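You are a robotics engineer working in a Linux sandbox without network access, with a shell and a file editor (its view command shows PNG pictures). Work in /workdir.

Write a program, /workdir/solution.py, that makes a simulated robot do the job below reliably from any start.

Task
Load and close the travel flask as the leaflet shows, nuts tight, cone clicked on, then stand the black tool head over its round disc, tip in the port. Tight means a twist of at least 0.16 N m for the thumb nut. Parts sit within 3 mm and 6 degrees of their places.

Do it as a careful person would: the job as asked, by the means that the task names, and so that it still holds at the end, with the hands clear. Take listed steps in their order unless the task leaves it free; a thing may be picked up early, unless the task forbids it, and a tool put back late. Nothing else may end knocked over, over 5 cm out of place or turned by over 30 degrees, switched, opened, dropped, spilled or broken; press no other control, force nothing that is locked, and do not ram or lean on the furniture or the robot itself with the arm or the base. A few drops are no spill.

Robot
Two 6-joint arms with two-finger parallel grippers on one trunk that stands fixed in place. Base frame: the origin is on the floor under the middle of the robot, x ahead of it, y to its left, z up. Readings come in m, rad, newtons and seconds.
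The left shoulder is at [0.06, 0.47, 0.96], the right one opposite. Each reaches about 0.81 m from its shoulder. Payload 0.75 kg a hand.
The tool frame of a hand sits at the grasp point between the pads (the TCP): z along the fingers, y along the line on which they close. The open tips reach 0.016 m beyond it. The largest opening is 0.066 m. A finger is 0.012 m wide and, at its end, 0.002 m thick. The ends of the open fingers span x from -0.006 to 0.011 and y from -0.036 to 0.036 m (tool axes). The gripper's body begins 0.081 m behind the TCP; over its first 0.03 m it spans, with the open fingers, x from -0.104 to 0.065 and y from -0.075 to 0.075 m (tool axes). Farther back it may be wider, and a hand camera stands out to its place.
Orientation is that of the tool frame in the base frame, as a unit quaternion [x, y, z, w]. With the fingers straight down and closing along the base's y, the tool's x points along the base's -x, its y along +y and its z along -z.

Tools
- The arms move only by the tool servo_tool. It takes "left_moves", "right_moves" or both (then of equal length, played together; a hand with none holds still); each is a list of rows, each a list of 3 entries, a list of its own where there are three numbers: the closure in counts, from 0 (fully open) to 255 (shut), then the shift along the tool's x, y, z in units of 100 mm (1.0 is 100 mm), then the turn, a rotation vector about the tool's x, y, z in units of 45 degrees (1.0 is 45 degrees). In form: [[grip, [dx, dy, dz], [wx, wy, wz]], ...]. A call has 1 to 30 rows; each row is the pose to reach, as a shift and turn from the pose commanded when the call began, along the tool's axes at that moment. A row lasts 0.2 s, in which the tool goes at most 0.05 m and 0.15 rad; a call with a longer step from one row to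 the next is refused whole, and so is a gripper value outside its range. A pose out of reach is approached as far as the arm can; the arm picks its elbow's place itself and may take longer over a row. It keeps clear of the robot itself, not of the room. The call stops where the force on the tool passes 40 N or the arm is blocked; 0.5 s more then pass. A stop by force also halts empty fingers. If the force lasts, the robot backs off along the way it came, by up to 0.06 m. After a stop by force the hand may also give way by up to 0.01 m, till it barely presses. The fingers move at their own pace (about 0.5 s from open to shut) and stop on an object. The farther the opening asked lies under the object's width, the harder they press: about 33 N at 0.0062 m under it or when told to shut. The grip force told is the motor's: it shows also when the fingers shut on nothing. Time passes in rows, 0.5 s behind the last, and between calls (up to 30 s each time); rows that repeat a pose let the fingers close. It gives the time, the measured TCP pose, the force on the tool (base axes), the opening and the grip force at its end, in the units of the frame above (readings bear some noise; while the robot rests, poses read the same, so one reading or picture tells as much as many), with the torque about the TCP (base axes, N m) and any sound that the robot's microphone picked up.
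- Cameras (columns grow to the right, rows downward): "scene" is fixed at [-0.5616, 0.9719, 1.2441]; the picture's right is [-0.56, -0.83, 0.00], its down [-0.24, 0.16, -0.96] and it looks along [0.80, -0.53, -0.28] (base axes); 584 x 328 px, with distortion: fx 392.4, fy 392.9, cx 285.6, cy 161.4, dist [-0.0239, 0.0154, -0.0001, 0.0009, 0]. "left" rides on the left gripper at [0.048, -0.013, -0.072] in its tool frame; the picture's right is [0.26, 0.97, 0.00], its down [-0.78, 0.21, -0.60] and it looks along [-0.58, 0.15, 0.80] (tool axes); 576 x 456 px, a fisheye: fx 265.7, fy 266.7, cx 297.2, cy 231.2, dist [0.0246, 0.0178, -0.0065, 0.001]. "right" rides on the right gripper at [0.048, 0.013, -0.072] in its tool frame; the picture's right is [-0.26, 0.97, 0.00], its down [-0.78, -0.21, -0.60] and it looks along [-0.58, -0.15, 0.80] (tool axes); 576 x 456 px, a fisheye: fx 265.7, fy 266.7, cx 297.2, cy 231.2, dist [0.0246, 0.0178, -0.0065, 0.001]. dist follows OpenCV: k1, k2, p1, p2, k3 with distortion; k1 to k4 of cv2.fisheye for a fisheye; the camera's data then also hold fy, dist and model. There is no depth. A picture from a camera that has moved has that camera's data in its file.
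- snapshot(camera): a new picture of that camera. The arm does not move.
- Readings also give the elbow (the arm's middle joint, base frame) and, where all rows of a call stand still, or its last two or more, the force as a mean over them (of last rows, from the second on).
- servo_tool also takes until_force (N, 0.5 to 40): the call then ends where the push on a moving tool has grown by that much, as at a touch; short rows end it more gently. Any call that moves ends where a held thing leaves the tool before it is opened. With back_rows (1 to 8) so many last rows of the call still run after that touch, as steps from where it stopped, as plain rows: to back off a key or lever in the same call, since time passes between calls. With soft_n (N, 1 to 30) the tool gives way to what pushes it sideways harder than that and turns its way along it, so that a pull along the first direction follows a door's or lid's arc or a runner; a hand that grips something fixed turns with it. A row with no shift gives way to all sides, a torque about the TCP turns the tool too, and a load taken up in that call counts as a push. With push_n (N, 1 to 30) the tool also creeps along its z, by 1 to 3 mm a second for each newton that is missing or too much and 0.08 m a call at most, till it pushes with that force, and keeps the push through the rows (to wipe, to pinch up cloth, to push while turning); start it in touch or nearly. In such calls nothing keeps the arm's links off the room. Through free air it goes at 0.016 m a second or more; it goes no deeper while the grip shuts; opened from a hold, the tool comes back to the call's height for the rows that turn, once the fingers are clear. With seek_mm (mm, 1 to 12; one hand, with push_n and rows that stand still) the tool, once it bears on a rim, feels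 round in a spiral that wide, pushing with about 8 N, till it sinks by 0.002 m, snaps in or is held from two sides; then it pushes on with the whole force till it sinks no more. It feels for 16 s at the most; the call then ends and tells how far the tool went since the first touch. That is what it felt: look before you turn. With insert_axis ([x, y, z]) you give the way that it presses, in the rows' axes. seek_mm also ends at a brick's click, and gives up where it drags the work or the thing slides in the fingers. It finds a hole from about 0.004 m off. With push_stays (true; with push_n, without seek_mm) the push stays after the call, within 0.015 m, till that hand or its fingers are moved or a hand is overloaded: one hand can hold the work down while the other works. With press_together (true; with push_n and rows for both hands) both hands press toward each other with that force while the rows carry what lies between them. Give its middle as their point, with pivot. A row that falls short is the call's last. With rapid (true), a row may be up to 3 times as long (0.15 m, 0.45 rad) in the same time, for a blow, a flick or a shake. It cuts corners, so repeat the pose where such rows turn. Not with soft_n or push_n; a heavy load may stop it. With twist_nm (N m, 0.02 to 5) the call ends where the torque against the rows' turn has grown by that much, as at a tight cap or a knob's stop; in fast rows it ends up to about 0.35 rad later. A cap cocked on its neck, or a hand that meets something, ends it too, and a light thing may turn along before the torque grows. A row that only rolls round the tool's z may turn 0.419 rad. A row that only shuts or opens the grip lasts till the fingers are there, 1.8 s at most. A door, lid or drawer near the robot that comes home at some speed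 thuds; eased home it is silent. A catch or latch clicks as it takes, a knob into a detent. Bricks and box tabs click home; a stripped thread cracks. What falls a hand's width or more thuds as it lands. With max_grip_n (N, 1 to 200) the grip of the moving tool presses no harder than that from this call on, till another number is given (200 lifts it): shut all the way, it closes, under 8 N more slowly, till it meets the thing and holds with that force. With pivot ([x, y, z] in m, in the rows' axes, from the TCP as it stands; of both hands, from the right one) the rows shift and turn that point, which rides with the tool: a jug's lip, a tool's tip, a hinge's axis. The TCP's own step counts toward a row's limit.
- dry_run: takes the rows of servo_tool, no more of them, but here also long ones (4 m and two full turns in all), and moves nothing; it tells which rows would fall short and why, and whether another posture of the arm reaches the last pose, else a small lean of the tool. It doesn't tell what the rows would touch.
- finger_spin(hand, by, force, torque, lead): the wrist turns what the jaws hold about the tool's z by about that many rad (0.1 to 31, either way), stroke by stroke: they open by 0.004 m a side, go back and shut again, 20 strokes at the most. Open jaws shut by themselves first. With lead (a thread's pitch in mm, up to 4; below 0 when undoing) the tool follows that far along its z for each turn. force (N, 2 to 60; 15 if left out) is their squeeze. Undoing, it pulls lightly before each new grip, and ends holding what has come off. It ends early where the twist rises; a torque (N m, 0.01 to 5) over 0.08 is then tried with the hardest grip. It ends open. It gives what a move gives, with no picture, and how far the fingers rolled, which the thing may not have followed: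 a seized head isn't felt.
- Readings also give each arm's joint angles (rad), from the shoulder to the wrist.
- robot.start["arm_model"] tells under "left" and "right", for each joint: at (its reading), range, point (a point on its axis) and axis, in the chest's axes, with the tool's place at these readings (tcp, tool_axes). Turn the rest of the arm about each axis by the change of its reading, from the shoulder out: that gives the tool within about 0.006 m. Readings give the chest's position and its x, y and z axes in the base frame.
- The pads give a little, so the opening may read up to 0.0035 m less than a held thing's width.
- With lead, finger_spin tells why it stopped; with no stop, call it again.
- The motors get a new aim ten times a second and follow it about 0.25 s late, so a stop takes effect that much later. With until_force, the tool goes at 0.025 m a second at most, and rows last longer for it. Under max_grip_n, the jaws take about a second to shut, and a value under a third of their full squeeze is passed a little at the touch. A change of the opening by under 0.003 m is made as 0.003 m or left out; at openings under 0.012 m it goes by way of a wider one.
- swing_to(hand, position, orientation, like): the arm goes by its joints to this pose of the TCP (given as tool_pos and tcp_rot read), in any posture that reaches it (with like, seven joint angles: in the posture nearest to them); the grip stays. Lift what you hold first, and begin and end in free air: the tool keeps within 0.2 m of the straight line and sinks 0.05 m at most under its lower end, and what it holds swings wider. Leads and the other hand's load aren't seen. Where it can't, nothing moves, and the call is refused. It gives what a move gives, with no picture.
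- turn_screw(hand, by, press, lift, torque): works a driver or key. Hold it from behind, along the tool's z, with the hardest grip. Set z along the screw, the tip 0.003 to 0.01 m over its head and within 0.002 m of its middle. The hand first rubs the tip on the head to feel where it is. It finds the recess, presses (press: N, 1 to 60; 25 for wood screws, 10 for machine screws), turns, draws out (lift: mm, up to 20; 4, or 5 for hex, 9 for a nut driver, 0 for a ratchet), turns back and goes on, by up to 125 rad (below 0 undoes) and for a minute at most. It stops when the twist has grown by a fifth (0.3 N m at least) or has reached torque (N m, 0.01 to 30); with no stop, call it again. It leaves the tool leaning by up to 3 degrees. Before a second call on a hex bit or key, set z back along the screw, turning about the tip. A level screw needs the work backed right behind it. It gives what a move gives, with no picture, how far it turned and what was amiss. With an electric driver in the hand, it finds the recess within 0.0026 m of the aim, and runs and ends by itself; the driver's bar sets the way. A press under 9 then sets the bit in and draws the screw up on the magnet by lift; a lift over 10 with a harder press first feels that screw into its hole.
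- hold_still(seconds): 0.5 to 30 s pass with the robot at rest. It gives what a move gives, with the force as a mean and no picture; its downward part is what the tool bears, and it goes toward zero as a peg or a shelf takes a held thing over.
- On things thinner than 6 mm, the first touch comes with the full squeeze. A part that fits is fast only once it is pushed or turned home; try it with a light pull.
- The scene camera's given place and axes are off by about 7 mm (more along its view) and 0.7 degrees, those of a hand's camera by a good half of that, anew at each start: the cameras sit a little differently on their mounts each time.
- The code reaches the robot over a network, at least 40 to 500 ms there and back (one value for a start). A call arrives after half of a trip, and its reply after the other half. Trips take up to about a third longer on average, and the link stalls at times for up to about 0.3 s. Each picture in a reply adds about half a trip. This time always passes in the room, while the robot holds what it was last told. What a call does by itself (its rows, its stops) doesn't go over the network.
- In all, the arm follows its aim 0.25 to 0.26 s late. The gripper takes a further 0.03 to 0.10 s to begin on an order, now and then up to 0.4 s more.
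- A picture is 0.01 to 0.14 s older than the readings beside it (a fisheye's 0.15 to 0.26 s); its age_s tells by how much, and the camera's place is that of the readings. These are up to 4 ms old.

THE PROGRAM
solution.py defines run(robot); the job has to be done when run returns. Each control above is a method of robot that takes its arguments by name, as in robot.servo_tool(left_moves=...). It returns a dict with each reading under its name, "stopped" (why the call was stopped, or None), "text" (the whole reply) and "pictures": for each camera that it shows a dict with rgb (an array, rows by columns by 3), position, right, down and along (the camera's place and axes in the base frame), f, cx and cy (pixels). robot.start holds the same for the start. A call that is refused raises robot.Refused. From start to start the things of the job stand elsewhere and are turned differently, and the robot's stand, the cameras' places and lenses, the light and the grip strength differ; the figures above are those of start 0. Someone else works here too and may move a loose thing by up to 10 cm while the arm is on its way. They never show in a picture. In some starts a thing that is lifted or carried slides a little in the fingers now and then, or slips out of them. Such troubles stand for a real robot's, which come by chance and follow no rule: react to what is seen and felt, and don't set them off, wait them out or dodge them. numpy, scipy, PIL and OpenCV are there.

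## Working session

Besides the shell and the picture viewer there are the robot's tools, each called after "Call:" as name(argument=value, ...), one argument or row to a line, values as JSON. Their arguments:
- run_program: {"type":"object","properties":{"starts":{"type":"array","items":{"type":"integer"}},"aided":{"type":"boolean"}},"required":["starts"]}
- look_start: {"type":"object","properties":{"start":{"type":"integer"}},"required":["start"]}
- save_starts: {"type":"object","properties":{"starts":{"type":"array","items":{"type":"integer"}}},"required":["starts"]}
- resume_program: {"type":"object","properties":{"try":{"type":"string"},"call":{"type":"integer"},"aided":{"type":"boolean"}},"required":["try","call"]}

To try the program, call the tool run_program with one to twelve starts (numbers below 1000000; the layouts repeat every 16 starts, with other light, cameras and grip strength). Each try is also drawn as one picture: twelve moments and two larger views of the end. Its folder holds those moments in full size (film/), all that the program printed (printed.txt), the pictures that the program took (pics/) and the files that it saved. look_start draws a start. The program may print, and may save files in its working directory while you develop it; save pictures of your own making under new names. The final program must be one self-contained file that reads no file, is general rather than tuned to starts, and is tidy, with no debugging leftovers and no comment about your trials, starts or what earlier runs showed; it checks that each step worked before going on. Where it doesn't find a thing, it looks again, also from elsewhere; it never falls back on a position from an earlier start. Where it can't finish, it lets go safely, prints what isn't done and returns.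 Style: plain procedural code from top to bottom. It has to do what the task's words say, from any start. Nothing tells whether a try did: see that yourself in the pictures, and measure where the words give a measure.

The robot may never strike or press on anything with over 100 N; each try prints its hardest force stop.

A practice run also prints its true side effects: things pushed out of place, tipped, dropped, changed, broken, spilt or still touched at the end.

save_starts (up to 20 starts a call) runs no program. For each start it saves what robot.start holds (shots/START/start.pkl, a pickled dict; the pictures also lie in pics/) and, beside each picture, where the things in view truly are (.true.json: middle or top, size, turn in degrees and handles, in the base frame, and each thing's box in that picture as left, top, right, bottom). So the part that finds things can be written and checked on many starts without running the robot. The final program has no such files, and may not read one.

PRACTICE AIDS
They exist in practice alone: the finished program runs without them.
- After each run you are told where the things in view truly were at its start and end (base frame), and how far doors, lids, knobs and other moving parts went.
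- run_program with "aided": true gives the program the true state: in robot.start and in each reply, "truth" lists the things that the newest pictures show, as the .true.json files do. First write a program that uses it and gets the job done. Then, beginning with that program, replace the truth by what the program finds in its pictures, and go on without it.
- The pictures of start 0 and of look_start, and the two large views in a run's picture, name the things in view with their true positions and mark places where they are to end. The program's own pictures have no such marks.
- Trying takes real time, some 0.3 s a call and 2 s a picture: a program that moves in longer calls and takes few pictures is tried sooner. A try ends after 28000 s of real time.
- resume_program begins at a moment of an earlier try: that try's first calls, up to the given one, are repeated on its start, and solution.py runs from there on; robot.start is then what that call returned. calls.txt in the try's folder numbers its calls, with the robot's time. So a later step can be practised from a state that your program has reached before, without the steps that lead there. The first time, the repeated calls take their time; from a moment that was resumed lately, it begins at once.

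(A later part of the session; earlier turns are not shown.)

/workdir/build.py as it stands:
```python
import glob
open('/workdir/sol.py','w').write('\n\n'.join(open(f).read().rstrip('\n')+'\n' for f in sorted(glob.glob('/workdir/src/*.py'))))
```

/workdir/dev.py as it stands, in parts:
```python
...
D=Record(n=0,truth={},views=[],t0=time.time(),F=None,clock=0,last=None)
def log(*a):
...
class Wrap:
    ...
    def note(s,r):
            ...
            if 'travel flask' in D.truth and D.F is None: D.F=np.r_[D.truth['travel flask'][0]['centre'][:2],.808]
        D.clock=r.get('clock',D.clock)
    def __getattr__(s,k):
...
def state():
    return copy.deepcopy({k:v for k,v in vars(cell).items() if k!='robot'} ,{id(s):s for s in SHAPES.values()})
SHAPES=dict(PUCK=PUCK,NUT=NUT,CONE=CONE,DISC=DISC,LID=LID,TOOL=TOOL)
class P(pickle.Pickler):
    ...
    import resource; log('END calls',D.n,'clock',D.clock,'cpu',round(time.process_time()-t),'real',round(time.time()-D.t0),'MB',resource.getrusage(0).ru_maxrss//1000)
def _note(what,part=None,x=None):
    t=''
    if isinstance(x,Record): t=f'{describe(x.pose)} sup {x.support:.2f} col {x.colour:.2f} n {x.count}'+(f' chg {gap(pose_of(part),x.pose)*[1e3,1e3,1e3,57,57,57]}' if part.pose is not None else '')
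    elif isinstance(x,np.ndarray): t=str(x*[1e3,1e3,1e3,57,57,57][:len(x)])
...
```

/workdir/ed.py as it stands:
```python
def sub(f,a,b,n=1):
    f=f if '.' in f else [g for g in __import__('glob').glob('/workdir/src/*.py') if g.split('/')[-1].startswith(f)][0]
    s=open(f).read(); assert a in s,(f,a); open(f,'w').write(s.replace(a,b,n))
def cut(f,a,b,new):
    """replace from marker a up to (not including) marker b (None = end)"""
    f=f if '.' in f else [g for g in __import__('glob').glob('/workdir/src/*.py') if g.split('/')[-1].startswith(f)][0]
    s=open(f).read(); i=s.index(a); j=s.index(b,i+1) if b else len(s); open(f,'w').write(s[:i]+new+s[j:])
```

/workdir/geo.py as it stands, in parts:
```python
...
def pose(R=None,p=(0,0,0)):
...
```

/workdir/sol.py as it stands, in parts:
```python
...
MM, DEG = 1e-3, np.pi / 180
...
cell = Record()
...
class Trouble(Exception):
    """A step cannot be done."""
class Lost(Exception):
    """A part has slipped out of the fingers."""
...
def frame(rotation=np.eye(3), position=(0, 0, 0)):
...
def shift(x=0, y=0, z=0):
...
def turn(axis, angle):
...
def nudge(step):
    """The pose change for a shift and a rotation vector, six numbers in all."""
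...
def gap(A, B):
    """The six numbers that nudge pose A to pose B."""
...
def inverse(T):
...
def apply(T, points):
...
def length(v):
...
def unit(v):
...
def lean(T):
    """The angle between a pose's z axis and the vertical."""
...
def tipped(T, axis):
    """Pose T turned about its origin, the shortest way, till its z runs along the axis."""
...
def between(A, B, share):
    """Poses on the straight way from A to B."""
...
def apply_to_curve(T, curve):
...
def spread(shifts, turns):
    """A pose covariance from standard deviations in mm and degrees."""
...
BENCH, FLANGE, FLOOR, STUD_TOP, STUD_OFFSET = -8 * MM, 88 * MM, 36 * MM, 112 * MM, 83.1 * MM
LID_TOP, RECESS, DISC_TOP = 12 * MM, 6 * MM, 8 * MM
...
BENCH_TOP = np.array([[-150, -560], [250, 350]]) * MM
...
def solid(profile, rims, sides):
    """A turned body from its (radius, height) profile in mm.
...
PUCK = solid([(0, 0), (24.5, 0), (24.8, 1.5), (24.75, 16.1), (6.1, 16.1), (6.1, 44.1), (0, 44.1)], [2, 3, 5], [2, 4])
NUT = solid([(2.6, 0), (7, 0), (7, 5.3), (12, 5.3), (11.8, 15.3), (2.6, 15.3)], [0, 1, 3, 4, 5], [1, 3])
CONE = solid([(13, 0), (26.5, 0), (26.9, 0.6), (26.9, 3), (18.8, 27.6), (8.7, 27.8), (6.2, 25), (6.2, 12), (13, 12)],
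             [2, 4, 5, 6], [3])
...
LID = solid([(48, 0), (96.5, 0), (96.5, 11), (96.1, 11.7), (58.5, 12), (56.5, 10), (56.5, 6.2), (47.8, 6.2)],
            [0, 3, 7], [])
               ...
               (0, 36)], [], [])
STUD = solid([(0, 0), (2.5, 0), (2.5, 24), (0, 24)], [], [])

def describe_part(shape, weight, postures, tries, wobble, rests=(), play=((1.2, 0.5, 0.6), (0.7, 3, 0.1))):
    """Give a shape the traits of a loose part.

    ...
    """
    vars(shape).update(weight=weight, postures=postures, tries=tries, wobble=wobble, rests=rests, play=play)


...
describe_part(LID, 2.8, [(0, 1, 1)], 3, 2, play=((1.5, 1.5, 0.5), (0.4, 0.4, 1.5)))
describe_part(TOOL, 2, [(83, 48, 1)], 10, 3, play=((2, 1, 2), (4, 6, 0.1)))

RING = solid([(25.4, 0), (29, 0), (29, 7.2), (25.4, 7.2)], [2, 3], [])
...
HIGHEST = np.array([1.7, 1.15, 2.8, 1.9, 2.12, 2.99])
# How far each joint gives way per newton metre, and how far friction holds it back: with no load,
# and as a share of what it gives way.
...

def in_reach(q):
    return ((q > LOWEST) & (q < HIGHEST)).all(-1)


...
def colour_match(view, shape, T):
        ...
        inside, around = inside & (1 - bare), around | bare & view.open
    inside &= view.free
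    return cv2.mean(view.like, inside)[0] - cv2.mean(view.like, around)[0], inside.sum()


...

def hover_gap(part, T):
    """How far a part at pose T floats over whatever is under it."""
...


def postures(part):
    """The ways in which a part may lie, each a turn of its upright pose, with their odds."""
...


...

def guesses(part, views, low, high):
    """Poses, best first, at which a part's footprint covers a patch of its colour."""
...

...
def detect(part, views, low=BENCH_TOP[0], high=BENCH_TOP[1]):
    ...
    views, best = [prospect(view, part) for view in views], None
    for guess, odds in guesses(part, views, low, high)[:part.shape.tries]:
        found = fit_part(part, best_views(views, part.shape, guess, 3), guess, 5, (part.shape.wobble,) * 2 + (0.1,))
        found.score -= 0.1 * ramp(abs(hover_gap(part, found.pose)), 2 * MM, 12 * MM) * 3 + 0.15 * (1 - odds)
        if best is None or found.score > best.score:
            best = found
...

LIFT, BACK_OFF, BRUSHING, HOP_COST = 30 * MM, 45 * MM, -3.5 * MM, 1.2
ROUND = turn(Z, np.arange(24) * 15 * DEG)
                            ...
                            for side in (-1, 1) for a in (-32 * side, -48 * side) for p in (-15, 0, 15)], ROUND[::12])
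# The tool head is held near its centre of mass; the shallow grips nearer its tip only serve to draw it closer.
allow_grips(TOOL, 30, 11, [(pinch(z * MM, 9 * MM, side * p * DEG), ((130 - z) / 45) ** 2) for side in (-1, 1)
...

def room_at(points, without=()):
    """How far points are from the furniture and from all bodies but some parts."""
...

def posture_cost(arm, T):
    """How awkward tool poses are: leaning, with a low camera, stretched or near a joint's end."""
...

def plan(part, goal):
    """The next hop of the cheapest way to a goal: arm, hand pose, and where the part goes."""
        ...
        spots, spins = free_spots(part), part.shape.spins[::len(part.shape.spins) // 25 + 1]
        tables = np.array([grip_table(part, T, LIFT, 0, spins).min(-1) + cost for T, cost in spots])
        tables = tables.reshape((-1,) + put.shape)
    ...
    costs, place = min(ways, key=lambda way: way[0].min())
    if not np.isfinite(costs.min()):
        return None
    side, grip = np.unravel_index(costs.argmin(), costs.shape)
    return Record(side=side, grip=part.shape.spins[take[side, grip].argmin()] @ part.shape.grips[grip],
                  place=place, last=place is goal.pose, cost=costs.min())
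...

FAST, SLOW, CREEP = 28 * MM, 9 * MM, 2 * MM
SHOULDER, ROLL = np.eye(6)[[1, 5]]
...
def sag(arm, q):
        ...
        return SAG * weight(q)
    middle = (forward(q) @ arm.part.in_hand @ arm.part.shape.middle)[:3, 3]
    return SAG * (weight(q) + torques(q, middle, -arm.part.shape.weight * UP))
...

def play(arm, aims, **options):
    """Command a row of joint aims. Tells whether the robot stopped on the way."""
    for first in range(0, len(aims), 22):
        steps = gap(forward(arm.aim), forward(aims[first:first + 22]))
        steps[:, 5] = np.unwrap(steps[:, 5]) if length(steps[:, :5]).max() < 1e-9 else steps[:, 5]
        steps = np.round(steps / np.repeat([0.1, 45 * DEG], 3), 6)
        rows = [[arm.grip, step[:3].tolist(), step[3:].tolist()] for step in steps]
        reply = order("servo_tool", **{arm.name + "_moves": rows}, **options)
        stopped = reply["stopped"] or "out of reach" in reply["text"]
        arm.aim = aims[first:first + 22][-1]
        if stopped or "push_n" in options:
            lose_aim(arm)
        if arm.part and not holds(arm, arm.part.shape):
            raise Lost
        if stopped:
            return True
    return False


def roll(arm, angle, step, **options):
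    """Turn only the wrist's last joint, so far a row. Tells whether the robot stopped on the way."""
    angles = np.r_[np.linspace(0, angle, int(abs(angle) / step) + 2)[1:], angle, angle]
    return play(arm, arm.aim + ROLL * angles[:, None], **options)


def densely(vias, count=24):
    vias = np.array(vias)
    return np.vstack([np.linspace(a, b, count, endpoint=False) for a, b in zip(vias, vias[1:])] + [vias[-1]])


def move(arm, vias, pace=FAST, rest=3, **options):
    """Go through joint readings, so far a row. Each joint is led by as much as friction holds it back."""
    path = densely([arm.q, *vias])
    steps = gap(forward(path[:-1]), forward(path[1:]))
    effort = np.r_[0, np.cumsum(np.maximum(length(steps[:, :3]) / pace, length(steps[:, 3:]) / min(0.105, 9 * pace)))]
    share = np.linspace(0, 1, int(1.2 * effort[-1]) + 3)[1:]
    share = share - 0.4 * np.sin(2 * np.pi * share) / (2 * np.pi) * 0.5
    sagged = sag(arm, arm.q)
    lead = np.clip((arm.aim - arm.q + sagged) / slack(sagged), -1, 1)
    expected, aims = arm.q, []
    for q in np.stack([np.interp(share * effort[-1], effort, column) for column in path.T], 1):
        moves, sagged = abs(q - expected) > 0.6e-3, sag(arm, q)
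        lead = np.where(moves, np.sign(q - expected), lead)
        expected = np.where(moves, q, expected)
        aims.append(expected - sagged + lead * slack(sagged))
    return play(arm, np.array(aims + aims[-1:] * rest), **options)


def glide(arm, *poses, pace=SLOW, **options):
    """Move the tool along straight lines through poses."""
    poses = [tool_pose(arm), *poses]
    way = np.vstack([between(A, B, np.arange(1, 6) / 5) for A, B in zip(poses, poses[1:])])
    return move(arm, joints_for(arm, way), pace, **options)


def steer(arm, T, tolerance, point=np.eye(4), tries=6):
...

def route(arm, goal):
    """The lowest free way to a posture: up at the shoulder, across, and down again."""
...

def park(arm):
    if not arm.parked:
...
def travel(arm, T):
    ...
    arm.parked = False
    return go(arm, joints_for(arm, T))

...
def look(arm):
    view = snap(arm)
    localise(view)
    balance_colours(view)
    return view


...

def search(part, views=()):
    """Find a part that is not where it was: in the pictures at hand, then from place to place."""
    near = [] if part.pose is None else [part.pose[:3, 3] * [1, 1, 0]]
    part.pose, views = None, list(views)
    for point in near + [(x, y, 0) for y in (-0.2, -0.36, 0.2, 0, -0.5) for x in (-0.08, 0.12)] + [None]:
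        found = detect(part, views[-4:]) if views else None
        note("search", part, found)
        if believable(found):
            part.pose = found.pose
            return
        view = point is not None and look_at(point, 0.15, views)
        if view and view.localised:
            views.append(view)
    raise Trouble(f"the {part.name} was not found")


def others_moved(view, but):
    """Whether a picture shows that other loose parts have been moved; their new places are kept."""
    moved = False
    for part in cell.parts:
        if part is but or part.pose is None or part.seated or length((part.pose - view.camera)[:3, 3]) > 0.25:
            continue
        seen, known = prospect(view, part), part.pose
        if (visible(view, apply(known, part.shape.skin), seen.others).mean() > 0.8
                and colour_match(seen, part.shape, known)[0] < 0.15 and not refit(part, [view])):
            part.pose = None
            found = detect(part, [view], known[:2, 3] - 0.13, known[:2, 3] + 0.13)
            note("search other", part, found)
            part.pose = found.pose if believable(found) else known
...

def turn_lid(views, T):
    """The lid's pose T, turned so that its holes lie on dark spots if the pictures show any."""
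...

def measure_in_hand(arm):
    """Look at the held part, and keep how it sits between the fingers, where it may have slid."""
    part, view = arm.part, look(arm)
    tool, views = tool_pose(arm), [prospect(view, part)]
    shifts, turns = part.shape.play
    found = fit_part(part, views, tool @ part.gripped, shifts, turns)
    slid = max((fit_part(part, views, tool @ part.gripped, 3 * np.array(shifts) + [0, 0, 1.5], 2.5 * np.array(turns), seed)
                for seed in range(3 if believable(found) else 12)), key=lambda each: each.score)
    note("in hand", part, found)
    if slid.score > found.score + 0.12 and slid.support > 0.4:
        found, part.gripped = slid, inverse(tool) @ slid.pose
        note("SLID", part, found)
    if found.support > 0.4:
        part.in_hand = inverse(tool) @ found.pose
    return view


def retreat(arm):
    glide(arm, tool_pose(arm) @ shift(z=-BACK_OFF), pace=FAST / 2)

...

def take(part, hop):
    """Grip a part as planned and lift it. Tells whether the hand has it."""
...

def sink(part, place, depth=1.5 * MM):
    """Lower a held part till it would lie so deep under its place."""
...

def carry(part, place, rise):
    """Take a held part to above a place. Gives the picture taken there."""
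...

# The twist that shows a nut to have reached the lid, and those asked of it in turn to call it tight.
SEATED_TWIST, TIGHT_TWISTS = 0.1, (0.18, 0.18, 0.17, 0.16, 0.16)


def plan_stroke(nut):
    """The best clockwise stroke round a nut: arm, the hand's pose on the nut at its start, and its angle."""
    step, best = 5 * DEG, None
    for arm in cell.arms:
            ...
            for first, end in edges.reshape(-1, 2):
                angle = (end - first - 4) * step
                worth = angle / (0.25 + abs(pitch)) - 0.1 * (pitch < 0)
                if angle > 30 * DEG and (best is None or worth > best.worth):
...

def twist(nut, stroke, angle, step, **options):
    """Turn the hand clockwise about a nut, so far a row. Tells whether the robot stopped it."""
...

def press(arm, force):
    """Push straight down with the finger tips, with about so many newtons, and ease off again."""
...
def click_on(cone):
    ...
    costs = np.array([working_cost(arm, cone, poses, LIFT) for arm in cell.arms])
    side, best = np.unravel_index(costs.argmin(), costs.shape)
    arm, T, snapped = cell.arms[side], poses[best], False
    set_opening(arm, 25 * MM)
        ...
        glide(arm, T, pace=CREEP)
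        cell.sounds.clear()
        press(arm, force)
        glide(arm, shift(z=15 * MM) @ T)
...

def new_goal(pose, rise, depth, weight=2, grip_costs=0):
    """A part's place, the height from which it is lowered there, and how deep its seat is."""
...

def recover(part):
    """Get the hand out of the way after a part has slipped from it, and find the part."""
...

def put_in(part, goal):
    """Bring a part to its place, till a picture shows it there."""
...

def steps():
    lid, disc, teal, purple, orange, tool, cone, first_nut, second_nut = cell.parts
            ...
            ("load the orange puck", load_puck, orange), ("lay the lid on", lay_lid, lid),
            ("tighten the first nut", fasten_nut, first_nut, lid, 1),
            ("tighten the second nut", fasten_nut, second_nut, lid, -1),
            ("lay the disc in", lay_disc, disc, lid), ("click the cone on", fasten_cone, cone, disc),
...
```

```bash
cd /workdir && cp -r src src_026 && cat > p1.py <<'E'
from ed import *
# ---- shapes
sub('b','''    vars(shape).update(weight=weight, postures=postures, tries=tries, wobble=wobble, rests=rests, play=play)
''','''    vars(shape).update(weight=weight, balance=shape.middle, postures=postures, tries=tries, wobble=wobble,
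                       rests=rests, play=play)
''')
sub('b','''describe_part(TOOL, 2, [(83, 48, 1)], 10, 3, play=((2, 1, 2), (4, 6, 0.1)))
''','''describe_part(TOOL, 5.5, [(83, 48, 1)], 10, 3, (83,), ((2, 1, 2), (4, 6, 0.1)))
TOOL.balance = shift(z=133 * MM)
''')
sub('b','STUD = solid([(0, 0), (2.5, 0), (2.5, 24), (0, 24)], [], [])','STUD = solid([(0, 0), (2.5, 0), (2.5, 24), (0, 24)], [2], [1])')
# ---- arm
sub('c','''def in_reach(q):
    return ((q > LOWEST) & (q < HIGHEST)).all(-1)
''','''def in_reach(q, ease=0):
    return ((q > LOWEST - ease) & (q < HIGHEST + ease)).all(-1)
''')
sub('c','''part=None,
                  aim=None, aim_known=False,
                  board_colour''','''part=None,
                  aim=None, aim_known=False, view=None, board_colour''')
# ---- parts
sub('e','''    inside &= view.free
    return''','''    eye, skin = view.camera[:3, 3], apply(T, shape.skin)
    skin += 5 * MM * unit(eye - skin)
    for other in view.others:
        hidden = skin[screened(*other, eye, skin)]
        if len(hidden):
            cv2.fillConvexPoly(inside, cv2.convexHull(project(view, hidden).astype(np.int32)), 0)
    inside &= view.free
    return''')
cut('e','def hover_gap','def postures','''def best_fit(part, views, guesses, shifts, turns):
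    """The best of the fits from several guesses; all but the first begin somewhat off their guess."""
    return max((fit_part(part, views, guess, shifts, turns, seed) for seed, guess in enumerate(guesses)),
               key=lambda found: found.score)


''')
sub('e','''        found.score -= 0.1 * ramp(abs(hover_gap(part, found.pose)), 2 * MM, 12 * MM) * 3 + 0.15 * (1 - odds)
''','''        afloat = abs(room_at(apply(found.pose, part.shape.skin), [part]).min())
        found.score -= 0.3 * ramp(afloat, 2 * MM, 12 * MM) + 0.15 * (1 - odds)
''')
sub('e','def guesses(part','def likely_poses(part'); sub('e','in guesses(part, views','in likely_poses(part, views')
# ---- plan
sub('f','LIFT, BACK_OFF, BRUSHING, HOP_COST = 30 * MM, 45 * MM, -3.5 * MM, 1.2','LIFT, BACK_OFF, HOP_COST = 30 * MM, 45 * MM, 1.2')
cut('f','# The tool head is held near','def room_at','''# The tool head is carried near its centre of mass. Out of reach for that, it is first dragged by its thin tip.
allow_grips(TOOL, 30, 11, [(pinch(z * MM, 9 * MM, side * p * DEG), ((130 - z) / 30) ** 2) for side in (-1, 1)
                           for z, p in ((112, 62), (117, 72), (122, 81), (124, 90), (124, 102), (124, 114))],
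            turn(Z, np.arange(72) * 5 * DEG))
TOOL_TIP = Record(**{**vars(TOOL), "weight": 1, "balance": shift(z=28 * MM)})
allow_grips(TOOL_TIP, 9.6, 11, [(pinch(z * MM, 4.5 * MM, side * p * DEG), 0) for side in (-1, 1)
                                for z, p in ((28, 97), (28, 109), (24, 120))], TOOL.spins)


''')
cut('f','def posture_cost','def plan(','''def posture_cost(arm, T, ease=0):
    """How awkward tool poses are: leaning, with a low camera, stretched or near a joint's end."""
    q = joints_for(arm, T)
    camera_height = unit(T[..., :3, :3] @ arm.mount[:3, 3])[..., 2]
    cost = (0.8 * (np.pi - lean(T)) ** 2 + 1.5 * ramp(camera_height, 0.75, -0.25) + 0.6 * ramp(q[..., 2], 0.85, 0.55)
            + 0.4 * ramp(q[..., 4], 0.7, 0.3) + 0.08 * q[..., 3] ** 2 + 0.015 * q[..., 5] ** 2)
    return np.where(in_reach(q, ease), cost + 2 * ~in_reach(q), np.inf), q


def working_cost(arm, part, T, rise, eased=False):
    """The cost of taking or leaving a part with the hand at poses T; the part moves straight up by rise.

    Eased, the margins to the joints' ends and to other things may be used up.
    """
    ease, least = (0.05, -3.5 * MM) if eased else (0, 0)
    cost, q = posture_cost(arm, T, ease)
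    cost[lean(T) < 95 * DEG] = np.inf
    for away in (shift(z=rise) @ T, T @ shift(z=-BACK_OFF)):
        beside = joints_for(arm, away)
        within = in_reach(beside, ease) | in_reach(beside + [0, 0, 0.08, 0, 0, 0], ease)
        cost[~within | (abs(beside - q).max(-1) > 0.7 + 3 * ease)] = np.inf
    fine = np.isfinite(cost)
    if fine.any():
        q = q[fine]
        spare = clearance(arm, q, part.shape.opening, [part])
        strain = (weight(q) + torques(q, forward(q)[:, :3, 3], -part.shape.weight * UP))[:, 1]
        cost[fine] += np.where(spare > least, 0.7 * np.maximum(1 - spare / (5 * MM), 0) ** 2, np.inf)
        cost[fine] += 5 * ramp(strain, *SHOULDER_STRAIN)
    return cost


def way_up(part, arm):
    """The shifts by which a part is lifted: out of the flask, out from under its collar, or toward the shoulder."""
    skin = apply(inverse(cell.flask) @ part.pose, part.shape.skin)
    out, low, middle = length(skin[:, :2]), skin[:, 2].min(), part.pose @ part.shape.balance
    if low > FLOOR / 2:
        return [shift(z=max(FLANGE + 10 * MM - low, LIFT))]
    if out.min() < FLASK.radius + 5 * MM:
        aside = shift(*unit((middle - cell.flask)[:2, 3]) * (FLASK.radius + 8 * MM - out.min()), 4 * MM)
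    else:
        before_board = np.clip(middle[X, 3] - BOARD[1, X] - 30 * MM, 0, 45 * MM) * (part.shape is TOOL)
        aside = shift(*unit((arm.base - middle)[:2, 3]) * before_board, 12 * MM * (before_board > 0))
    return [aside, shift(z=LIFT) @ aside]


def grip_table(part, T, rise, eased=False, spins=None):
    """For a part at pose T, the cost of each arm, grip and spin."""
    poses = T @ (part.shape.spins if spins is None else spins) @ part.shape.grips[:, None]
    return np.array([working_cost(arm, part, poses, rise, eased) for arm in cell.arms]) + part.shape.grip_costs[:, None]


def free_spots(part, any_tilt=False):
    """Poses on the board in which a part can be put down for a new grip, each with a cost."""
    shape, leaning = part.shape, lean(part.pose) / DEG
    spots, tilts = [], [tilt for tilt in shape.rests if any_tilt or shape is TOOL or 55 < leaning > tilt - 15]
    if shape is not TOOL:
        points = level_grid(BOARD[0] + 14 * MM, (BOARD[1, 0], 0.3 if shape is LID else 0), 0, 0.03 if tilts else 0.015)
        spots = [frame(tipped(part.pose, UP)[:3, :3], point) for point in points.reshape(-1, 3)]
    for point in level_grid((-0.05, -0.29), (0.06, -0.15), 0, 0.045).reshape(-1, 3):
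        axes = [(spin @ turn(Y, tilt * DEG))[:3, 2] for spin in ROUND[::3] for tilt in tilts]
        spots += [resting(shape, frame(tipped(part.pose, axis)[:3, :3]), point) for axis in axes]
    others, rated = bodies([part]) + PEGS, []
    for T in spots:
        skin = apply(T, shape.skin)
        beside_flask = length(skin[:, :2] - cell.flask[:2, 3]).min() - FLASK.radius - 3 * MM
        room = min(beside_flask, *(distance(*body, skin).min() for body in others))
        edge = min((skin[:, :2] - BOARD[0]).min(), (BOARD[1] - skin[:, :2]).min())
        if room > 7 * MM and edge > (-0.5 * shape.radius if shape.radius > 20 * MM and lean(T) < DEG else 0):
            rated.append((T, 0.6 * ramp(room, 22 * MM, 5 * MM) + 0.3 * ramp(edge, 10 * MM, -10 * MM)))
    return rated


def take_table(part):
    """The cost of each arm, grip and spin for a part where it lies; grips like those that failed cost more."""
    rise, poses = way_up(part, cell.arms[0])[-1][2, 3], part.pose @ part.shape.spins @ part.shape.grips[:, None]
    table = grip_table(part, part.pose, rise)
    if not np.isfinite(table.min()) and part.shape is not TOOL:
        table = grip_table(part, part.pose, rise, eased=True)
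    for side, T in part.failed_grips:
        unlike = length(gap(T, poses.reshape(-1, 4, 4)) * [30, 30, 30, 1, 1, 1])
        table[side] += 2 * ramp(unlike, 0.8, 0).reshape(poses.shape[:2])
    return table


def new_hop(part, table, side, kind, **more):
    """A grip of some kind for an arm, at its best spin in a table of costs."""
    return Record(side=side, kind=kind, grip=part.shape.spins[table[side, kind].argmin()] @ part.shape.grips[kind], **more)


''')
sub('f','grip_table(part, T, LIFT, 0, spins)','grip_table(part, T, LIFT, spins=spins)')
cut('f','    side, grip = np.unravel_index(costs',None,'''    return new_hop(part, take, *np.unravel_index(costs.argmin(), costs.shape), place=place, last=place is goal.pose,
                   cost=costs.min())
''')
sub('c','''# How far each joint gives way''','''# The shoulder torques between which lifting turns from easy to impossible.
SHOULDER_STRAIN = 13.6, 14.6
# How far each joint gives way''')
# ---- motion
sub('g','middle = (forward(q) @ arm.part.in_hand @ arm.part.shape.middle)[:3, 3]','middle = (forward(q) @ arm.part.in_hand @ arm.part.shape.balance)[:3, 3]')
cut('g','def play(','def roll(','''def play(arm, aims, **options):
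    """Command a row of joint aims. Tells whether the robot stopped on the way."""
    for some in np.split(aims, np.arange(ROWS, len(aims), ROWS)):
        steps = gap(forward(arm.aim), forward(some))
        if length(steps[:, :5]).max() < 1e-9:
            steps[:, 5] = np.unwrap(steps[:, 5])
        steps = np.round(steps / np.repeat([0.1, 45 * DEG], 3), 6)
        rows = [[arm.grip, step[:3].tolist(), step[3:].tolist()] for step in steps]
        reply = order("servo_tool", **{arm.name + "_moves": rows}, **options)
        stopped = reply["stopped"] or "out of reach" in reply["text"]
        arm.aim = some[-1]
        if stopped or "push_n" in options:
            lose_aim(arm)
        if reply["stopped"]:
            cell.flask_still = False
        if arm.part and not holds(arm, arm.part.shape):
            raise Lost(f"the {arm.part.name} slipped out of the fingers")
        if stopped:
            return True
    return False


''')
sub('g','FAST, SLOW, CREEP = 28 * MM, 9 * MM, 2 * MM','FAST, SLOW, CREEP, ROWS = 28 * MM, 9 * MM, 2 * MM, 30')
cut('g','def densely','def glide','''def densely(vias, count=24):
    vias = np.array(vias)
    return np.vstack([np.linspace(a, b, count, endpoint=False) for a, b in zip(vias, vias[1:])] + [vias[-1]])


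def rows_needed(path, pace):
    """How many rows each step of a path through postures takes at a pace."""
    steps = gap(forward(path[:-1]), forward(path[1:]))
    return np.maximum(length(steps[:, :3]) / pace, length(steps[:, 3:]) / min(0.1, 9 * pace))


def move(arm, vias, pace=FAST, **options):
    """Go through joint readings, so far a row. Each joint is led by as much as friction holds it back."""
    path = densely([arm.q, *vias])
    effort = np.r_[0, np.cumsum(rows_needed(path, pace))]
    share = np.linspace(0, 1, int(1.2 * effort[-1]) + 3)[1:]
    share = share - 0.2 * np.sin(2 * np.pi * share) / (2 * np.pi)
    sagged = sag(arm, arm.q)
    lead = np.clip((arm.aim - arm.q + sagged) / slack(sagged), -1, 1)
    expected, aims = arm.q, []
    for q in np.stack([np.interp(share * effort[-1], effort, column) for column in path.T], 1):
        moves, sagged = abs(q - expected) > 0.6e-3, sag(arm, q)
        lead = np.where(moves, np.sign(q - expected), lead)
        expected = np.where(moves, q, expected)
        aims.append(expected - sagged + lead * slack(sagged))
    catch_up = np.linspace(arm.aim, aims[0], int(rows_needed(np.array([arm.aim, aims[0]]), 40 * MM)[0] / 1.2) + 2)
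    return play(arm, np.array([*catch_up[1:-1], *aims, *aims[-1:] * 3]), **options)


''')
cut('g','def route(','def park(','''def ways_between(start, goal):
    """Ways to a posture, the lowest first: up at the shoulder, across and down again; then random detours."""
    lifts = [(a, b) for a in np.arange(7) * 0.07 for b in np.arange(7) * 0.07]
    for first, second in sorted(lifts, key=lambda lift: sum(lift) + 0.3 * max(lift)):
        yield [start - first * SHOULDER, goal - second * SHOULDER, goal]
    rng = np.random.default_rng(0)
    for scatter in np.linspace(0.3, 1.2, 80):
        first, second, third = rng.uniform(0, 0.35, 3)
        detour = (start + goal) / 2 - second * SHOULDER + rng.normal(0, [0.15, 0.2, 0.3, 0.7, 0.5, 0.9]) * scatter
        yield [start - first * SHOULDER, np.clip(detour, LOWEST, HIGHEST), goal - third * SHOULDER, goal]


def route(arm, goal, room):
    """The first way to a posture that keeps so much room round arm and load, or else the best one."""
    part, best = arm.part, None
    load = apply(part.in_hand, part.shape.skin) if part else None
    for vias in ways_between(arm.q, goal):
        path = np.vstack([np.linspace(a, b, int(length((b - a) * [25, 20, 15, 6, 8, 5])) + 2)
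                          for a, b in zip([arm.q] + vias, vias)])
        spare = clearance(arm, path, arm.opening, [part], load)
        tips = tool_pose(arm, path)[:, :3, 3]
        from_ends = length(tips - tips[0]), length(tips - tips[-1])
        wanted = np.minimum(np.minimum(spare[0] + 0.3 * from_ends[0], spare[-1] + 0.3 * from_ends[1]), room)
        lack = max((wanted - spare).max(), (min(tips[0, 2], tips[-1, 2], 70 * MM) - tips[:, 2]).max())
        if best is None or lack < best[0]:
            best = lack, vias
        if lack < 2 * MM:
            break
    if best[0] > 2 * MM or len(best[1]) > 3:
        note("route", part, f"lack {best[0] * 1000:.1f} vias {len(best[1])}")
    return best[1]


def swing(arm, q):
    """Go to a posture by the robot's own way, after which the commanded pose is known."""
    aim = q - sag(arm, q)
    T = frame(position=arm.shoulder) @ forward(aim)
    try:
        stopped = order("swing_to", hand=arm.name, position=T[:3, 3].tolist(),
                        orientation=Rotation.from_matrix(T[:3, :3]).as_quat().tolist(),
                        like=np.insert(aim * arm.signs, 2, 0).tolist())["stopped"]
    except cell.robot.Refused:
        return
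    arm.aim, arm.aim_known = aim, not stopped


def go(arm, q):
    """Take an arm to a posture through free air; if it is stopped, it rises and takes a wider way."""
    for room in (14 * MM, 20 * MM, 24 * MM):
        if not arm.aim_known:
            swing(arm, arm.q)
        move(arm, route(arm, q, room))
        if length(gap(forward(q), forward(arm.q)) * [1, 1, 1, 0.1, 0.1, 0.1]) < 20 * MM:
            return
        note("not arrived", arm.part, gap(forward(q), forward(arm.q)))
        move(arm, [arm.q - 0.08 * SHOULDER], SLOW)
    raise Trouble(f"the {arm.name} arm does not get through")


''')
sub('g','''    return go(arm, joints_for(arm, T))''','''    go(arm, joints_for(arm, T))''')
# ---- looking
sub('h','''    view = snap(arm)
    localise(view)
    balance_colours(view)
    return view
''','''    arm.view = snap(arm)
    localise(arm.view)
    balance_colours(arm.view)
    return arm.view
''')
cut('h','def search(','def others_moved','''def search(part, views=()):
    """Find a part that is not where it was: close by, in the pictures at hand, then from place to place."""
    known, views = part.pose, list(views)
    points = [(x, y, 0) for y in (-0.2, -0.36, 0.2, 0, -0.5) for x in (-0.08, 0.12)]
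    if known is not None:
        near = (known @ part.shape.middle)[:3, 3] * [1, 1, 0]
        points = [near, near] + sorted(points, key=lambda point: length(point - near))
    for attempt, point in enumerate(points + [None]):
        found, part.pose = None, known
        if views and known is not None and attempt < 3:
            found = best_fit(part, [prospect(view, part) for view in views], [known] * 10, 6, (10, 10, 0.1))
            found = settle(part, views, found)
            found.score -= 0.25
        part.pose = None
        if views and not believable(found):
            bounds = (near[:2] - 0.14, near[:2] + 0.14) if known is not None and attempt < 3 else BENCH_TOP
            found = detect(part, views[-4:], *bounds)
        note("search", part, found)
        if believable(found):
            part.pose = found.pose
            return
        view = point is not None and look_at(point, 0.15, views)
        if view and view.localised:
            views.append(view)
    raise Trouble(f"the {part.name} was not found")


''')
sub('h','''def turn_lid(''','''def slide_flask(slide):
    """Move the flask's known place, and with it all that it carries."""
    cell.flask = slide @ cell.flask
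    for part in cell.parts:
        if part.seated:
            part.pose = slide @ part.pose


def follow_flask():
    """Find the flask again by its rims and by what it carries, since it may have slid on the board."""
    cell.flask_still, views = False, []
    riders = bodies([part for part in cell.parts if not part.seated])
    rings = [(RING, cell.flask @ part.seat) for part in cell.parts if part.shape is PUCK and not part.seated]

    def edges(T, view):
        slide = T @ inverse(cell.flask)
        seen = Record(**{**vars(view), "camera": inverse(slide) @ view.camera})
        curve = np.vstack([apply_to_curve(cell.flask, FLASK_RIMS)]
                          + [outline(*body, seen.camera[:3, 3]) for body in riders[1:] + rings])
        return apply_to_curve(slide, curve[visible(seen, curve[:, :3], riders)])

    for doubt in (3, 8, 16):
        views.append(look_at((cell.flask @ shift(z=FLANGE))[:3, 3], 0.13, views))
        found = max((fit(edges, views[-1:], cell.flask, spread((doubt, doubt, 0.5), (0.1, 0.1, doubt)), seed=seed)
                     for seed in range(doubt)), key=lambda each: each.support)
        note("flask", None, f"{gap(np.eye(4), found.pose) * [1e3, 1e3, 1e3, 57, 57, 57]} sup {found.support:.2f} n {found.count}")
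        if found.support > 0.5:
            slide_flask(cell.flask @ nudge(gap(cell.flask, found.pose) * [1, 1, 0, 0, 0, 1]) @ inverse(cell.flask))
            cell.flask_still = True
            return
    raise Trouble("the flask was lost from sight")


def turn_lid(''')
E
python3 p1.py && echo ok
```

```text
ok
```

```bash
cd /workdir && cat > p2.py <<'E'
from ed import *
sub('f','''    spots, tilts = [], [tilt for tilt in shape.rests if any_tilt or shape is TOOL or 55 < leaning > tilt - 15]
''','''    spots, tilts = [], [tilt for tilt in shape.rests if any_tilt or shape is TOOL or leaning > max(55, tilt - 15)]
''')
cut('h','def search(','def others_moved','''def search(part, views=()):
    """Find a part that is not where it was: close by, in the pictures at hand, then from place to place."""
    known, views = part.pose, list(views)
    points = [(x, y, 0) for y in (-0.2, -0.36, 0.2, 0, -0.5) for x in (-0.08, 0.12)]
    if known is not None:
        near = (known @ part.shape.middle)[:3, 3] * [1, 1, 0]
        points = [near, near] + sorted(points, key=lambda point: length(point - near))
    for attempt, point in enumerate(points + [None]):
        close_by, fits = known is not None and attempt < 3, []
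        if views and close_by:
            part.pose = known
            seen = [prospect(view, part) for view in views]
            fits.append(settle(part, seen, best_fit(part, seen, [known] * 10, 6, (10, 10, 0.1))))
            fits[0].score -= 0.2
        part.pose = None
        if views:
            fits.append(detect(part, views[-4:], *((near[:2] - 0.14, near[:2] + 0.14) if close_by else BENCH_TOP)))
        found = max(filter(believable, fits), key=lambda each: each.score, default=None)
        note("search", part, found or fits and fits[-1])
        if found:
            part.pose = found.pose
            return
        view = point is not None and look_at(point, 0.15, views)
        if view and view.localised:
            views.append(view)
    raise Trouble(f"the {part.name} was not found")


''')
sub('h','''        views.append(look_at((cell.flask @ shift(z=FLANGE))[:3, 3], 0.13, views))
''','''        views.append(look_at((cell.flask @ shift(z=FLANGE))[:3, 3], 0.13, views))
        if views[-1] is None:
            break
''')
cut('i','def measure_in_hand','def retreat','''def measure_in_hand(arm):
    """Look at the held part, and keep how it sits between the fingers, where it may have slid or swung."""
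    part = arm.part
    views, tool = [prospect(look(arm), part)], tool_pose(arm)
    shifts, turns = np.array(part.shape.play)
    found = fit_part(part, views, tool @ part.gripped, shifts, turns)
    swings = np.zeros(3) if believable(found) else np.r_[np.zeros(8), np.arange(-100, 101, 10) * DEG]
    pads = shift(PAD_MIDDLE, 0, 8 * MM)
    slid = best_fit(part, views, tool @ pads @ turn(Y, swings) @ inverse(pads) @ part.gripped,
                    3 * shifts + [0, 0, 1.5 * len(swings) ** 0.5], 2.5 * turns)
    note("in hand", part, found)
    if slid.score > found.score + 0.12 and slid.support > max(found.support + 0.05, 0.4):
        found, part.gripped = slid, inverse(tool) @ slid.pose
        note("SLID", part, found)
    if found.support > 0.4:
        part.in_hand = inverse(tool) @ found.pose


''')
cut('i','def take(','def hover','''def grasp(part, hop):
    """Grip a part as planned. Tells whether the fingers have it."""
    arm = cell.arms[hop.side]
    if not reach_for(part, hop):
        return False
    miss = gap(part.pose @ hop.grip, tool_pose(arm))
    note("grip", part, miss)
    if length(miss[:3]) < 4.5 * MM:
        squeeze(arm)
        if holds(arm, part.shape):
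            return True
    part.failed_grips.append((hop.side, part.pose @ hop.grip))
    set_opening(arm, part.shape.opening)
    retreat(arm)
    return False


def take(part, hop):
    """Grip a part as planned and lift it. Tells whether the hand has it."""
    if not grasp(part, hop):
        return False
    arm = cell.arms[hop.side]
    start, steps = tool_pose(arm), way_up(part, arm)
    part.in_hand = inverse(start) @ part.pose
    part.in_hand[Y, 3] = inverse(hop.grip)[Y, 3]
    if part.shape is not LID:
        part.in_hand = tipped(part.in_hand, unit(part.in_hand[:3, Z] * [1, 0, 1]))
        part.in_hand = part.in_hand @ turn(Z, np.arctan2(-part.in_hand[Y, X], part.in_hand[Y, Y]))
    part.gripped, part.arm, arm.part = part.in_hand, arm, part
    glide(arm, *(step @ start for step in steps))
    risen = (tool_pose(arm) - start)[Z, 3]
    note("risen", part, f"{risen * 1000:.0f} of {steps[-1][Z, 3] * 1000:.0f}")
    if risen < steps[-1][Z, 3] - 18 * MM:
        glide(arm, shift(z=-risen) @ tool_pose(arm))
        part.failed_grips.append((hop.side, start))
        let_go(arm)
        return False
    measure_in_hand(arm)
    return True


def drag_closer(tool):
    """Drag the tool head toward an arm by its tip, while its heavy end stays on the bench."""
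    table = take_table(tool)
    if not np.isfinite(table.min()):
        raise Trouble(f"no hand reaches the {tool.name}")
    hop = new_hop(tool, table, *np.unravel_index(table.argmin(), table.shape)[:2])
    arm = cell.arms[hop.side]
    if not grasp(tool, hop):
        return
    start, head, rise = tool_pose(arm), shift(*(tool.pose @ shift(z=152 * MM))[:3, 3]), shift(z=11 * MM)
    raised = shift(z=2 * MM) @ head @ tipped(frame(tool.pose[:3, :3]), tool.pose[:3, Z] * [1, 1, 0.2]) @ shift(z=-152 * MM)
    best = np.inf, np.eye(4), np.eye(4)
    for swung in head @ turn(Z, np.arange(-45, 46, 7.5) * DEG) @ inverse(head):
        for pull in np.arange(10) * 10 * MM:
            pulled = swung @ shift(*-pull * tool.pose[:2, Z])
            if (room_at(apply(pulled @ raised, TOOL.skin), [tool]).min() < 1 * MM
                    or np.isinf(working_cost(arm, tool, (pulled @ start)[None], LIFT, eased=True)[0])):
                break
            far = length((pulled @ tool.pose @ TOOL.balance - arm.base)[:2, 3])
            best = min(best, (far, swung, pulled), key=lambda option: option[0])
    _, swung, pulled = best
    note("drag", tool, f"{best[0]:.3f} {gap(np.eye(4), swung)[5] / DEG:.0f} to {(pulled @ tool.pose @ TOOL.balance)[:3, 3] * 1000}")
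    glide(arm, rise @ start, rise @ between(start, swung @ start, 0.5), rise @ swung @ start, rise @ pulled @ start)
    tool.pose = resting(TOOL, frame((pulled @ tool.pose)[:3, :3]), (pulled @ tool.pose @ TOOL.middle)[:2, 3])
    glide(arm, tool.pose @ hop.grip, pace=CREEP)
    set_opening(arm, tool.shape.opening)
    retreat(arm)


def best_turn(part, T, rise):
    """The turn of pose T in which the hand can best leave the part that it holds; None if there is none."""
    poses = T @ part.shape.spins
    cost = working_cost(part.arm, part, poses @ inverse(part.in_hand), rise, eased=True)
    return poses[cost.argmin()] if np.isfinite(cost.min()) else None


''')
cut('i','def sink(',None,'''def sink(part, place):
    """Lower a held part into its place, a little at a time, till it is there or meets something."""
    start = height_over(part, place)
    for height in np.linspace(start, -1.5 * MM, int(abs(start) / (12 * MM)) + 2)[1:]:
        glide(part.arm, shift(z=height) @ place @ inverse(part.in_hand), pace=CREEP)
        if height_over(part, place) > height + 4 * MM:
            break
    note("sunk", part, gap(place, pose_of(part)))
    note("force", part, part.arm.force / 1000)


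def feel_for_hole(arm):
    play(arm, np.array([arm.aim] * 3), push_n=6, seek_mm=4, insert_axis=(-tool_pose(arm)[Z, :3]).tolist())


def insert(part, place, depth):
    """Lower a held part into a seat that is so deep. Tells whether it went in."""
    for attempt in range(4):
        hover(part, place, depth + 3 * MM)
        sink(part, place)
        if height_over(part, place) > 2.5 * MM and attempt:
            feel_for_hole(part.arm)
            note("sought", part, gap(place, pose_of(part)))
        if height_over(part, place) < (2.5 * MM if attempt < 2 else min(0.6 * depth, 5 * MM)):
            return True
    glide(part.arm, shift(z=depth + 15 * MM) @ place @ inverse(part.in_hand))
    return False


def carry(part, T, rise):
    """Take a held part to above a pose, turned to suit the hand. Gives that turn; None if the grip allows none."""
    for _ in range(3):
        place, before = best_turn(part, T, rise), part.in_hand
        if place is None:
            return None
        travel(part.arm, shift(z=rise) @ place @ inverse(before))
        measure_in_hand(part.arm)
        if length(gap(before, part.in_hand) * [1, 1, 1, 0.06, 0.06, 0]) < 12 * MM:
            return place
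    return None


def set_down(part, wished):
    """Put a held part down on the board, as near to a wished pose as is free."""
    arm, tried = part.arm, []
    for _ in range(5):
        spots = sorted(free_spots(part, any_tilt=True), key=lambda spot: (
            spot[1] + length(gap(wished, spot[0]) * [30, 30, 0, 3, 3, 0]) + 2 * max(lean(spot[0]) - lean(wished), 0)))
        spot = next((T for T, _ in spots if all(length((T - other)[:2, 3]) > 20 * MM for other in tried)
                     and best_turn(part, T, LIFT) is not None), None)
        if spot is None:
            break
        place = carry(part, spot, LIFT)
        if place is None or others_moved(arm.view, part):
            continue
        glide(arm, shift(z=5 * MM) @ place @ inverse(part.in_hand))
        sink(part, place)
        if height_over(part, place) < 5 * MM:
            return let_go(arm)
        tried.append(spot)
        glide(arm, shift(z=LIFT) @ tool_pose(arm))
        measure_in_hand(arm)
    raise Trouble(f"there is no room to put the {part.name} down")


def fetch(part, goal):
    """Bring a part to above its goal, setting it down between grips if need be. Gives the turn of the goal to use."""
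    for _ in range(12):
        hop = plan(part, goal)
        if hop is None and part.shape is TOOL:
            part.shape = TOOL_TIP
            drag_closer(part)
            part.shape = TOOL
            continue
        if hop is None:
            raise Trouble(f"no hand can bring the {part.name} to its place")
        note("plan", part, f"{hop.side} last {hop.last} cost {hop.cost:.2f} to {hop.place[:3, 3] * 1000} {lean(hop.place) / DEG:.0f} lean {180 - lean(part.pose @ hop.grip) / DEG:.0f}")
        if not take(part, hop):
            continue
        if hop.last:
            place = carry(part, goal.pose, goal.rise)
            if place is not None:
                return place
            goal.grip_costs[hop.side, hop.kind] += 2
        set_down(part, part.pose if hop.last else hop.place)
    raise Trouble(f"the {part.name} could not be gripped")
''')
# ---- nuts
cut('j','# The twist that','def plan_stroke','''# The twist that shows a nut to have reached the lid, and those asked of it in turn to call it tight.
SEATED_TWIST, TIGHT_TWISTS = 0.1, (0.18, 0.18, 0.17, 0.16, 0.16)
# So far a nut is sure to run free on its thread, and so far it is turned at most.
FREE_RUN, LONGEST_RUN = 5.6 * 2 * np.pi, 9 * 2 * np.pi


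''')
sub('j','''                angle = (end - first - 4) * step
''','''                angle = min((end - first - 4) * step, (325 if pitch == 0 else 115) * DEG)
''')
cut('j','def twist(','def press(','''def twist(nut, stroke, angle, **options):
    """Turn the hand clockwise about a nut, all in one call. Tells whether the robot stopped it."""
    arm = stroke.arm
    if stroke.upright:
        return roll(arm, angle, max(angle / 27, 0.02), **options)
    tool = tool_pose(arm)
    axis = shift(*apply(tool, apply(inverse(tool) @ nut.pose, [[0, 0, 10 * MM]]) * [1, 0, 1])[0])
    way = axis @ turn(Z, np.linspace(0, -angle, 20)[1:]) @ inverse(axis) @ tool
    return move(arm, joints_for(arm, way), max(angle / 20, 0.02) / 9, **options)


def follow_nut(nut, view):
    """Fit a nut on its stud, and let the flask's known place follow it."""
    views = [prospect(view, nut)]
    found = fit_part(nut, views, nut.pose, (2.5, 2.5, 2), 0.05)
    if not believable(found):
        found = best_fit(nut, views, [nut.pose] * 10, (5, 5, 2), 0.05)
    note("refit", nut, found)
    if found.support > 0.3 and found.colour > 0.3:
        slide_flask(shift(*(found.pose - nut.pose)[:2, 3]))


def grip_nut(nut, stroke, look_first):
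    """Open the fingers, go back to the start of the stroke and grip the nut again. Tells whether they have it."""
    arm = stroke.arm
    set_opening(arm, NUT.opening + 6 * MM)
    start = nut.pose @ stroke.grip
    if stroke.upright:
        roll(arm, joints_for(arm, start)[5] - arm.q[5], 0.38)
    else:
        turned = np.arctan2(*start[1::-1, Y]) - np.arctan2(*tool_pose(arm)[1::-1, Y])
        way = turn(Z, np.linspace(0.2 - (turned + 0.2) % (2 * np.pi), 0, 20)[1:])
        move(arm, joints_for(arm, nut.pose @ way @ stroke.grip))
    if look_first:
        follow_nut(nut, look(arm))
    steer(arm, nut.pose @ stroke.grip, 1.2 * MM, tries=2)
    squeeze(arm)
    return holds(arm, NUT)


def make_strokes(nut, stroke):
    """Turn a nut stroke by stroke, the last ones slowly. Tells whether the wrist felt it tight."""
    for count in range(int(LONGEST_RUN / min(stroke.angle, 120 * DEG))):
        if not grip_nut(nut, stroke, stroke.upright or count % 3 == 0):
            return False
        angle = min(stroke.angle, max(FREE_RUN - nut.turned, 150 * DEG))
        stopped = twist(nut, stroke, angle, twist_nm=SEATED_TWIST)
        note("twisted", nut, stopped)
        nut.turned += angle
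        if stopped and nut.turned > FREE_RUN / 2:
            if not grip_nut(nut, stroke, True):
                return False
            tight = twist(nut, stroke, 0.5, twist_nm=TIGHT_TWISTS[nut.tests])
            note("twisted", nut, tight)
            nut.tests += 1
            if tight or nut.tests == len(TIGHT_TWISTS):
                twist(nut, stroke, 0.15)
                return tight
        if nut.turned > LONGEST_RUN:
            break
    return False


def screw_down(nut, seat):
    """Screw a nut that sits on its stud down to a seat, given in the flask's frame, till it is tight."""
    nut.turned = 0
    for _ in range(3):
        nut.pose, nut.tests = shift(*(cell.flask @ seat)[:3, 3]), 0
        stroke = plan_stroke(nut)
        note("stroke", nut, f"{stroke.arm.name} {stroke.angle / DEG:.0f} lean {180 - lean(stroke.grip) / DEG:.0f}")
        set_opening(stroke.arm, NUT.opening + 6 * MM)
        travel(stroke.arm, nut.pose @ stroke.grip @ shift(z=-BACK_OFF))
        follow_nut(nut, look(stroke.arm))
        glide(stroke.arm, nut.pose @ stroke.grip)
        cell.flask_still = False
        tight = make_strokes(nut, stroke)
        set_opening(stroke.arm, NUT.opening + 6 * MM)
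        retreat(stroke.arm)
        down = sits_in(nut, nut.pose, look(stroke.arm))
        nut.pose = cell.flask @ seat
        follow_flask()
        if tight and down:
            return
    raise Trouble(f"the {nut.name} does not get tight")


''')
sub('j','''        cell.sounds.clear()
        press(arm, force)''','''        press(arm, force)''')
sub('j','''    side, best = np.unravel_index(costs.argmin(), costs.shape)
    arm, T, snapped''','''    if not np.isfinite(costs.min()):
        raise Trouble("no hand can press on the cone")
    side, best = np.unravel_index(costs.argmin(), costs.shape)
    arm, T, snapped''')
# ---- job
cut('k','def new_goal','def recover','''def new_goal(part, pose, rise, depth, weight=2, grip_costs=0):
    """A part's place, the height from which it is lowered there, and how deep its seat is."""
    return Record(pose=pose, rise=rise, depth=depth, weight=weight,
                  grip_costs=np.zeros((len(cell.arms), len(part.shape.grips))) + grip_costs)


''')
cut('k','def put_in','def steps','''def put_in(part, *place_and_way):
    """Bring a part to its place on the flask, till a picture shows it there."""
    goal = new_goal(part, *place_and_way)
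    on_flask = inverse(cell.flask) @ goal.pose
    for _ in range(6):
        try:
            if not cell.flask_still:
                follow_flask()
            goal.pose = cell.flask @ on_flask
            place = fetch(part, goal)
            arm = part.arm
            if not insert(part, place, goal.depth):
                set_down(part, part.pose)
                cell.flask_still = False
                continue
            let_go(arm)
            if not sits_in(part, place, look(arm)):
                search(part, [arm.view])
                if not lies_at(part.shape, part.pose, place):
                    continue
            part.seated = True
            return
        except Lost:
            recover(part)
    raise Trouble(f"the {part.name} does not go into its place")


def load_puck(puck):
    put_in(puck, cell.flask @ puck.seat, 62 * MM, 8 * MM)


def lay_lid(lid):
    put_in(lid, cell.flask @ shift(z=FLANGE), 40 * MM, 26 * MM)


def fasten_nut(nut, side):
    stud = shift(0, side * STUD_OFFSET, STUD_TOP)
    put_in(nut, cell.flask @ stud @ shift(z=-6 * MM), 26 * MM, 6 * MM, 4, 3 * (lean(NUT.grips) < 179 * DEG))
    screw_down(nut, shift(0, side * STUD_OFFSET, FLANGE + LID_TOP + 0.7 * MM))


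def lay_disc(disc, lid):
    put_in(disc, lid.pose @ shift(z=RECESS), 35 * MM, LID_TOP - RECESS)


def fasten_cone(cone, disc):
    cell.sounds.clear()
    put_in(cone, disc.pose @ shift(z=DISC_TOP + 1 * MM), 30 * MM, 11 * MM)
    click_on(cone)


def stand_tool(tool, cone):
    put_in(tool, cone.pose @ shift(z=CONE.height - 46 * MM), 70 * MM, 45 * MM, 1, 2 * TOOL.grip_costs)


''')
sub('k','first_nut, lid, 1','first_nut, 1'); sub('k','second_nut, lid, -1','second_nut, -1')
sub('i','def carry(','''def lies_at(shape, T, place):
    off = gap(place @ shape.middle, T @ shape.middle)
    return length(off[:3]) < 3 * MM and length(off[3:5]) < 6 * DEG


def sits_in(part, place, view):
    """Whether a picture shows a part in its place."""
    found = fit_part(part, [prospect(view, part)], place, 1.5, (2, 2, 0.1))
    note("refit", part, found)
    fine = found.support > 0.4 and found.colour > 0.15 and lies_at(part.shape, found.pose, place)
    if fine:
        part.pose = frame(place[:3, :3], (*(found.pose @ part.shape.middle)[:2, 3], place[2, 3]))
    return fine


def carry(''')
E
python3 p2.py && python3 build.py && python3 - <<'E'
from ed import *
sub('dev.py',"SHAPES=dict(PUCK=PUCK,","SHAPES=dict(TOOL_TIP=TOOL_TIP,PUCK=PUCK,")
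sub('dev.py',"        D.clock=r.get('clock',D.clock)","""            if 'travel flask' in D.truth:
                f=D.truth['travel flask'][0]; f=np.r_[(np.array(f['centre'])-D.F)[:2]*1e3,f['yaw']+90]
                if length(f-getattr(D,'fl',f))>1.4: log('  FLASK MOVED',D.fl,'->',f)
                D.fl=f
        D.clock=r.get('clock',D.clock)""")
sub('dev.py',"return copy.deepcopy({k:v for k,v in vars(cell).items() if k!='robot'} ,{id(s):s for s in SHAPES.values()})","return copy.deepcopy({k:v for k,v in vars(cell).items() if k!='robot'} ,{**{id(s):s for s in SHAPES.values()},**{id(a.view):None for a in cell.arms if getattr(a,'view',None) is not None}})")
sub('S',"stroke|LOST","stroke|LOST|route|arrived|drag|FLASK")
E
python3 -c "
import copy
class A: pass
a=A(); print(copy.deepcopy({'x':a},{id(a):None}))"; python3 -m pyflakes sol.py 2>/dev/null | head; grep -n "BRUSHING\|hover_gap\|guesses(" sol.py
```

```text
{'x': None}Traceback (most recent call last):
  File "<stdin>", line 9, in <module>
  File "/workdir/ed.py", line 2, in sub
    f=f if '.' in f else [g for g in __import__('glob').glob('/workdir/src/*.py') if g.split('/')[-1].startswith(f)][0]
                         ~~~~~~~~~~~~~~~~~~~~~~~~~~~~~~~~~~~~~~~~~~~~~~~~~~~~~~~~~~~~~~~~~~~~~~~~~~~~~~~~~~~~~~~~~~~^^^
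IndexError: list index out of range
```

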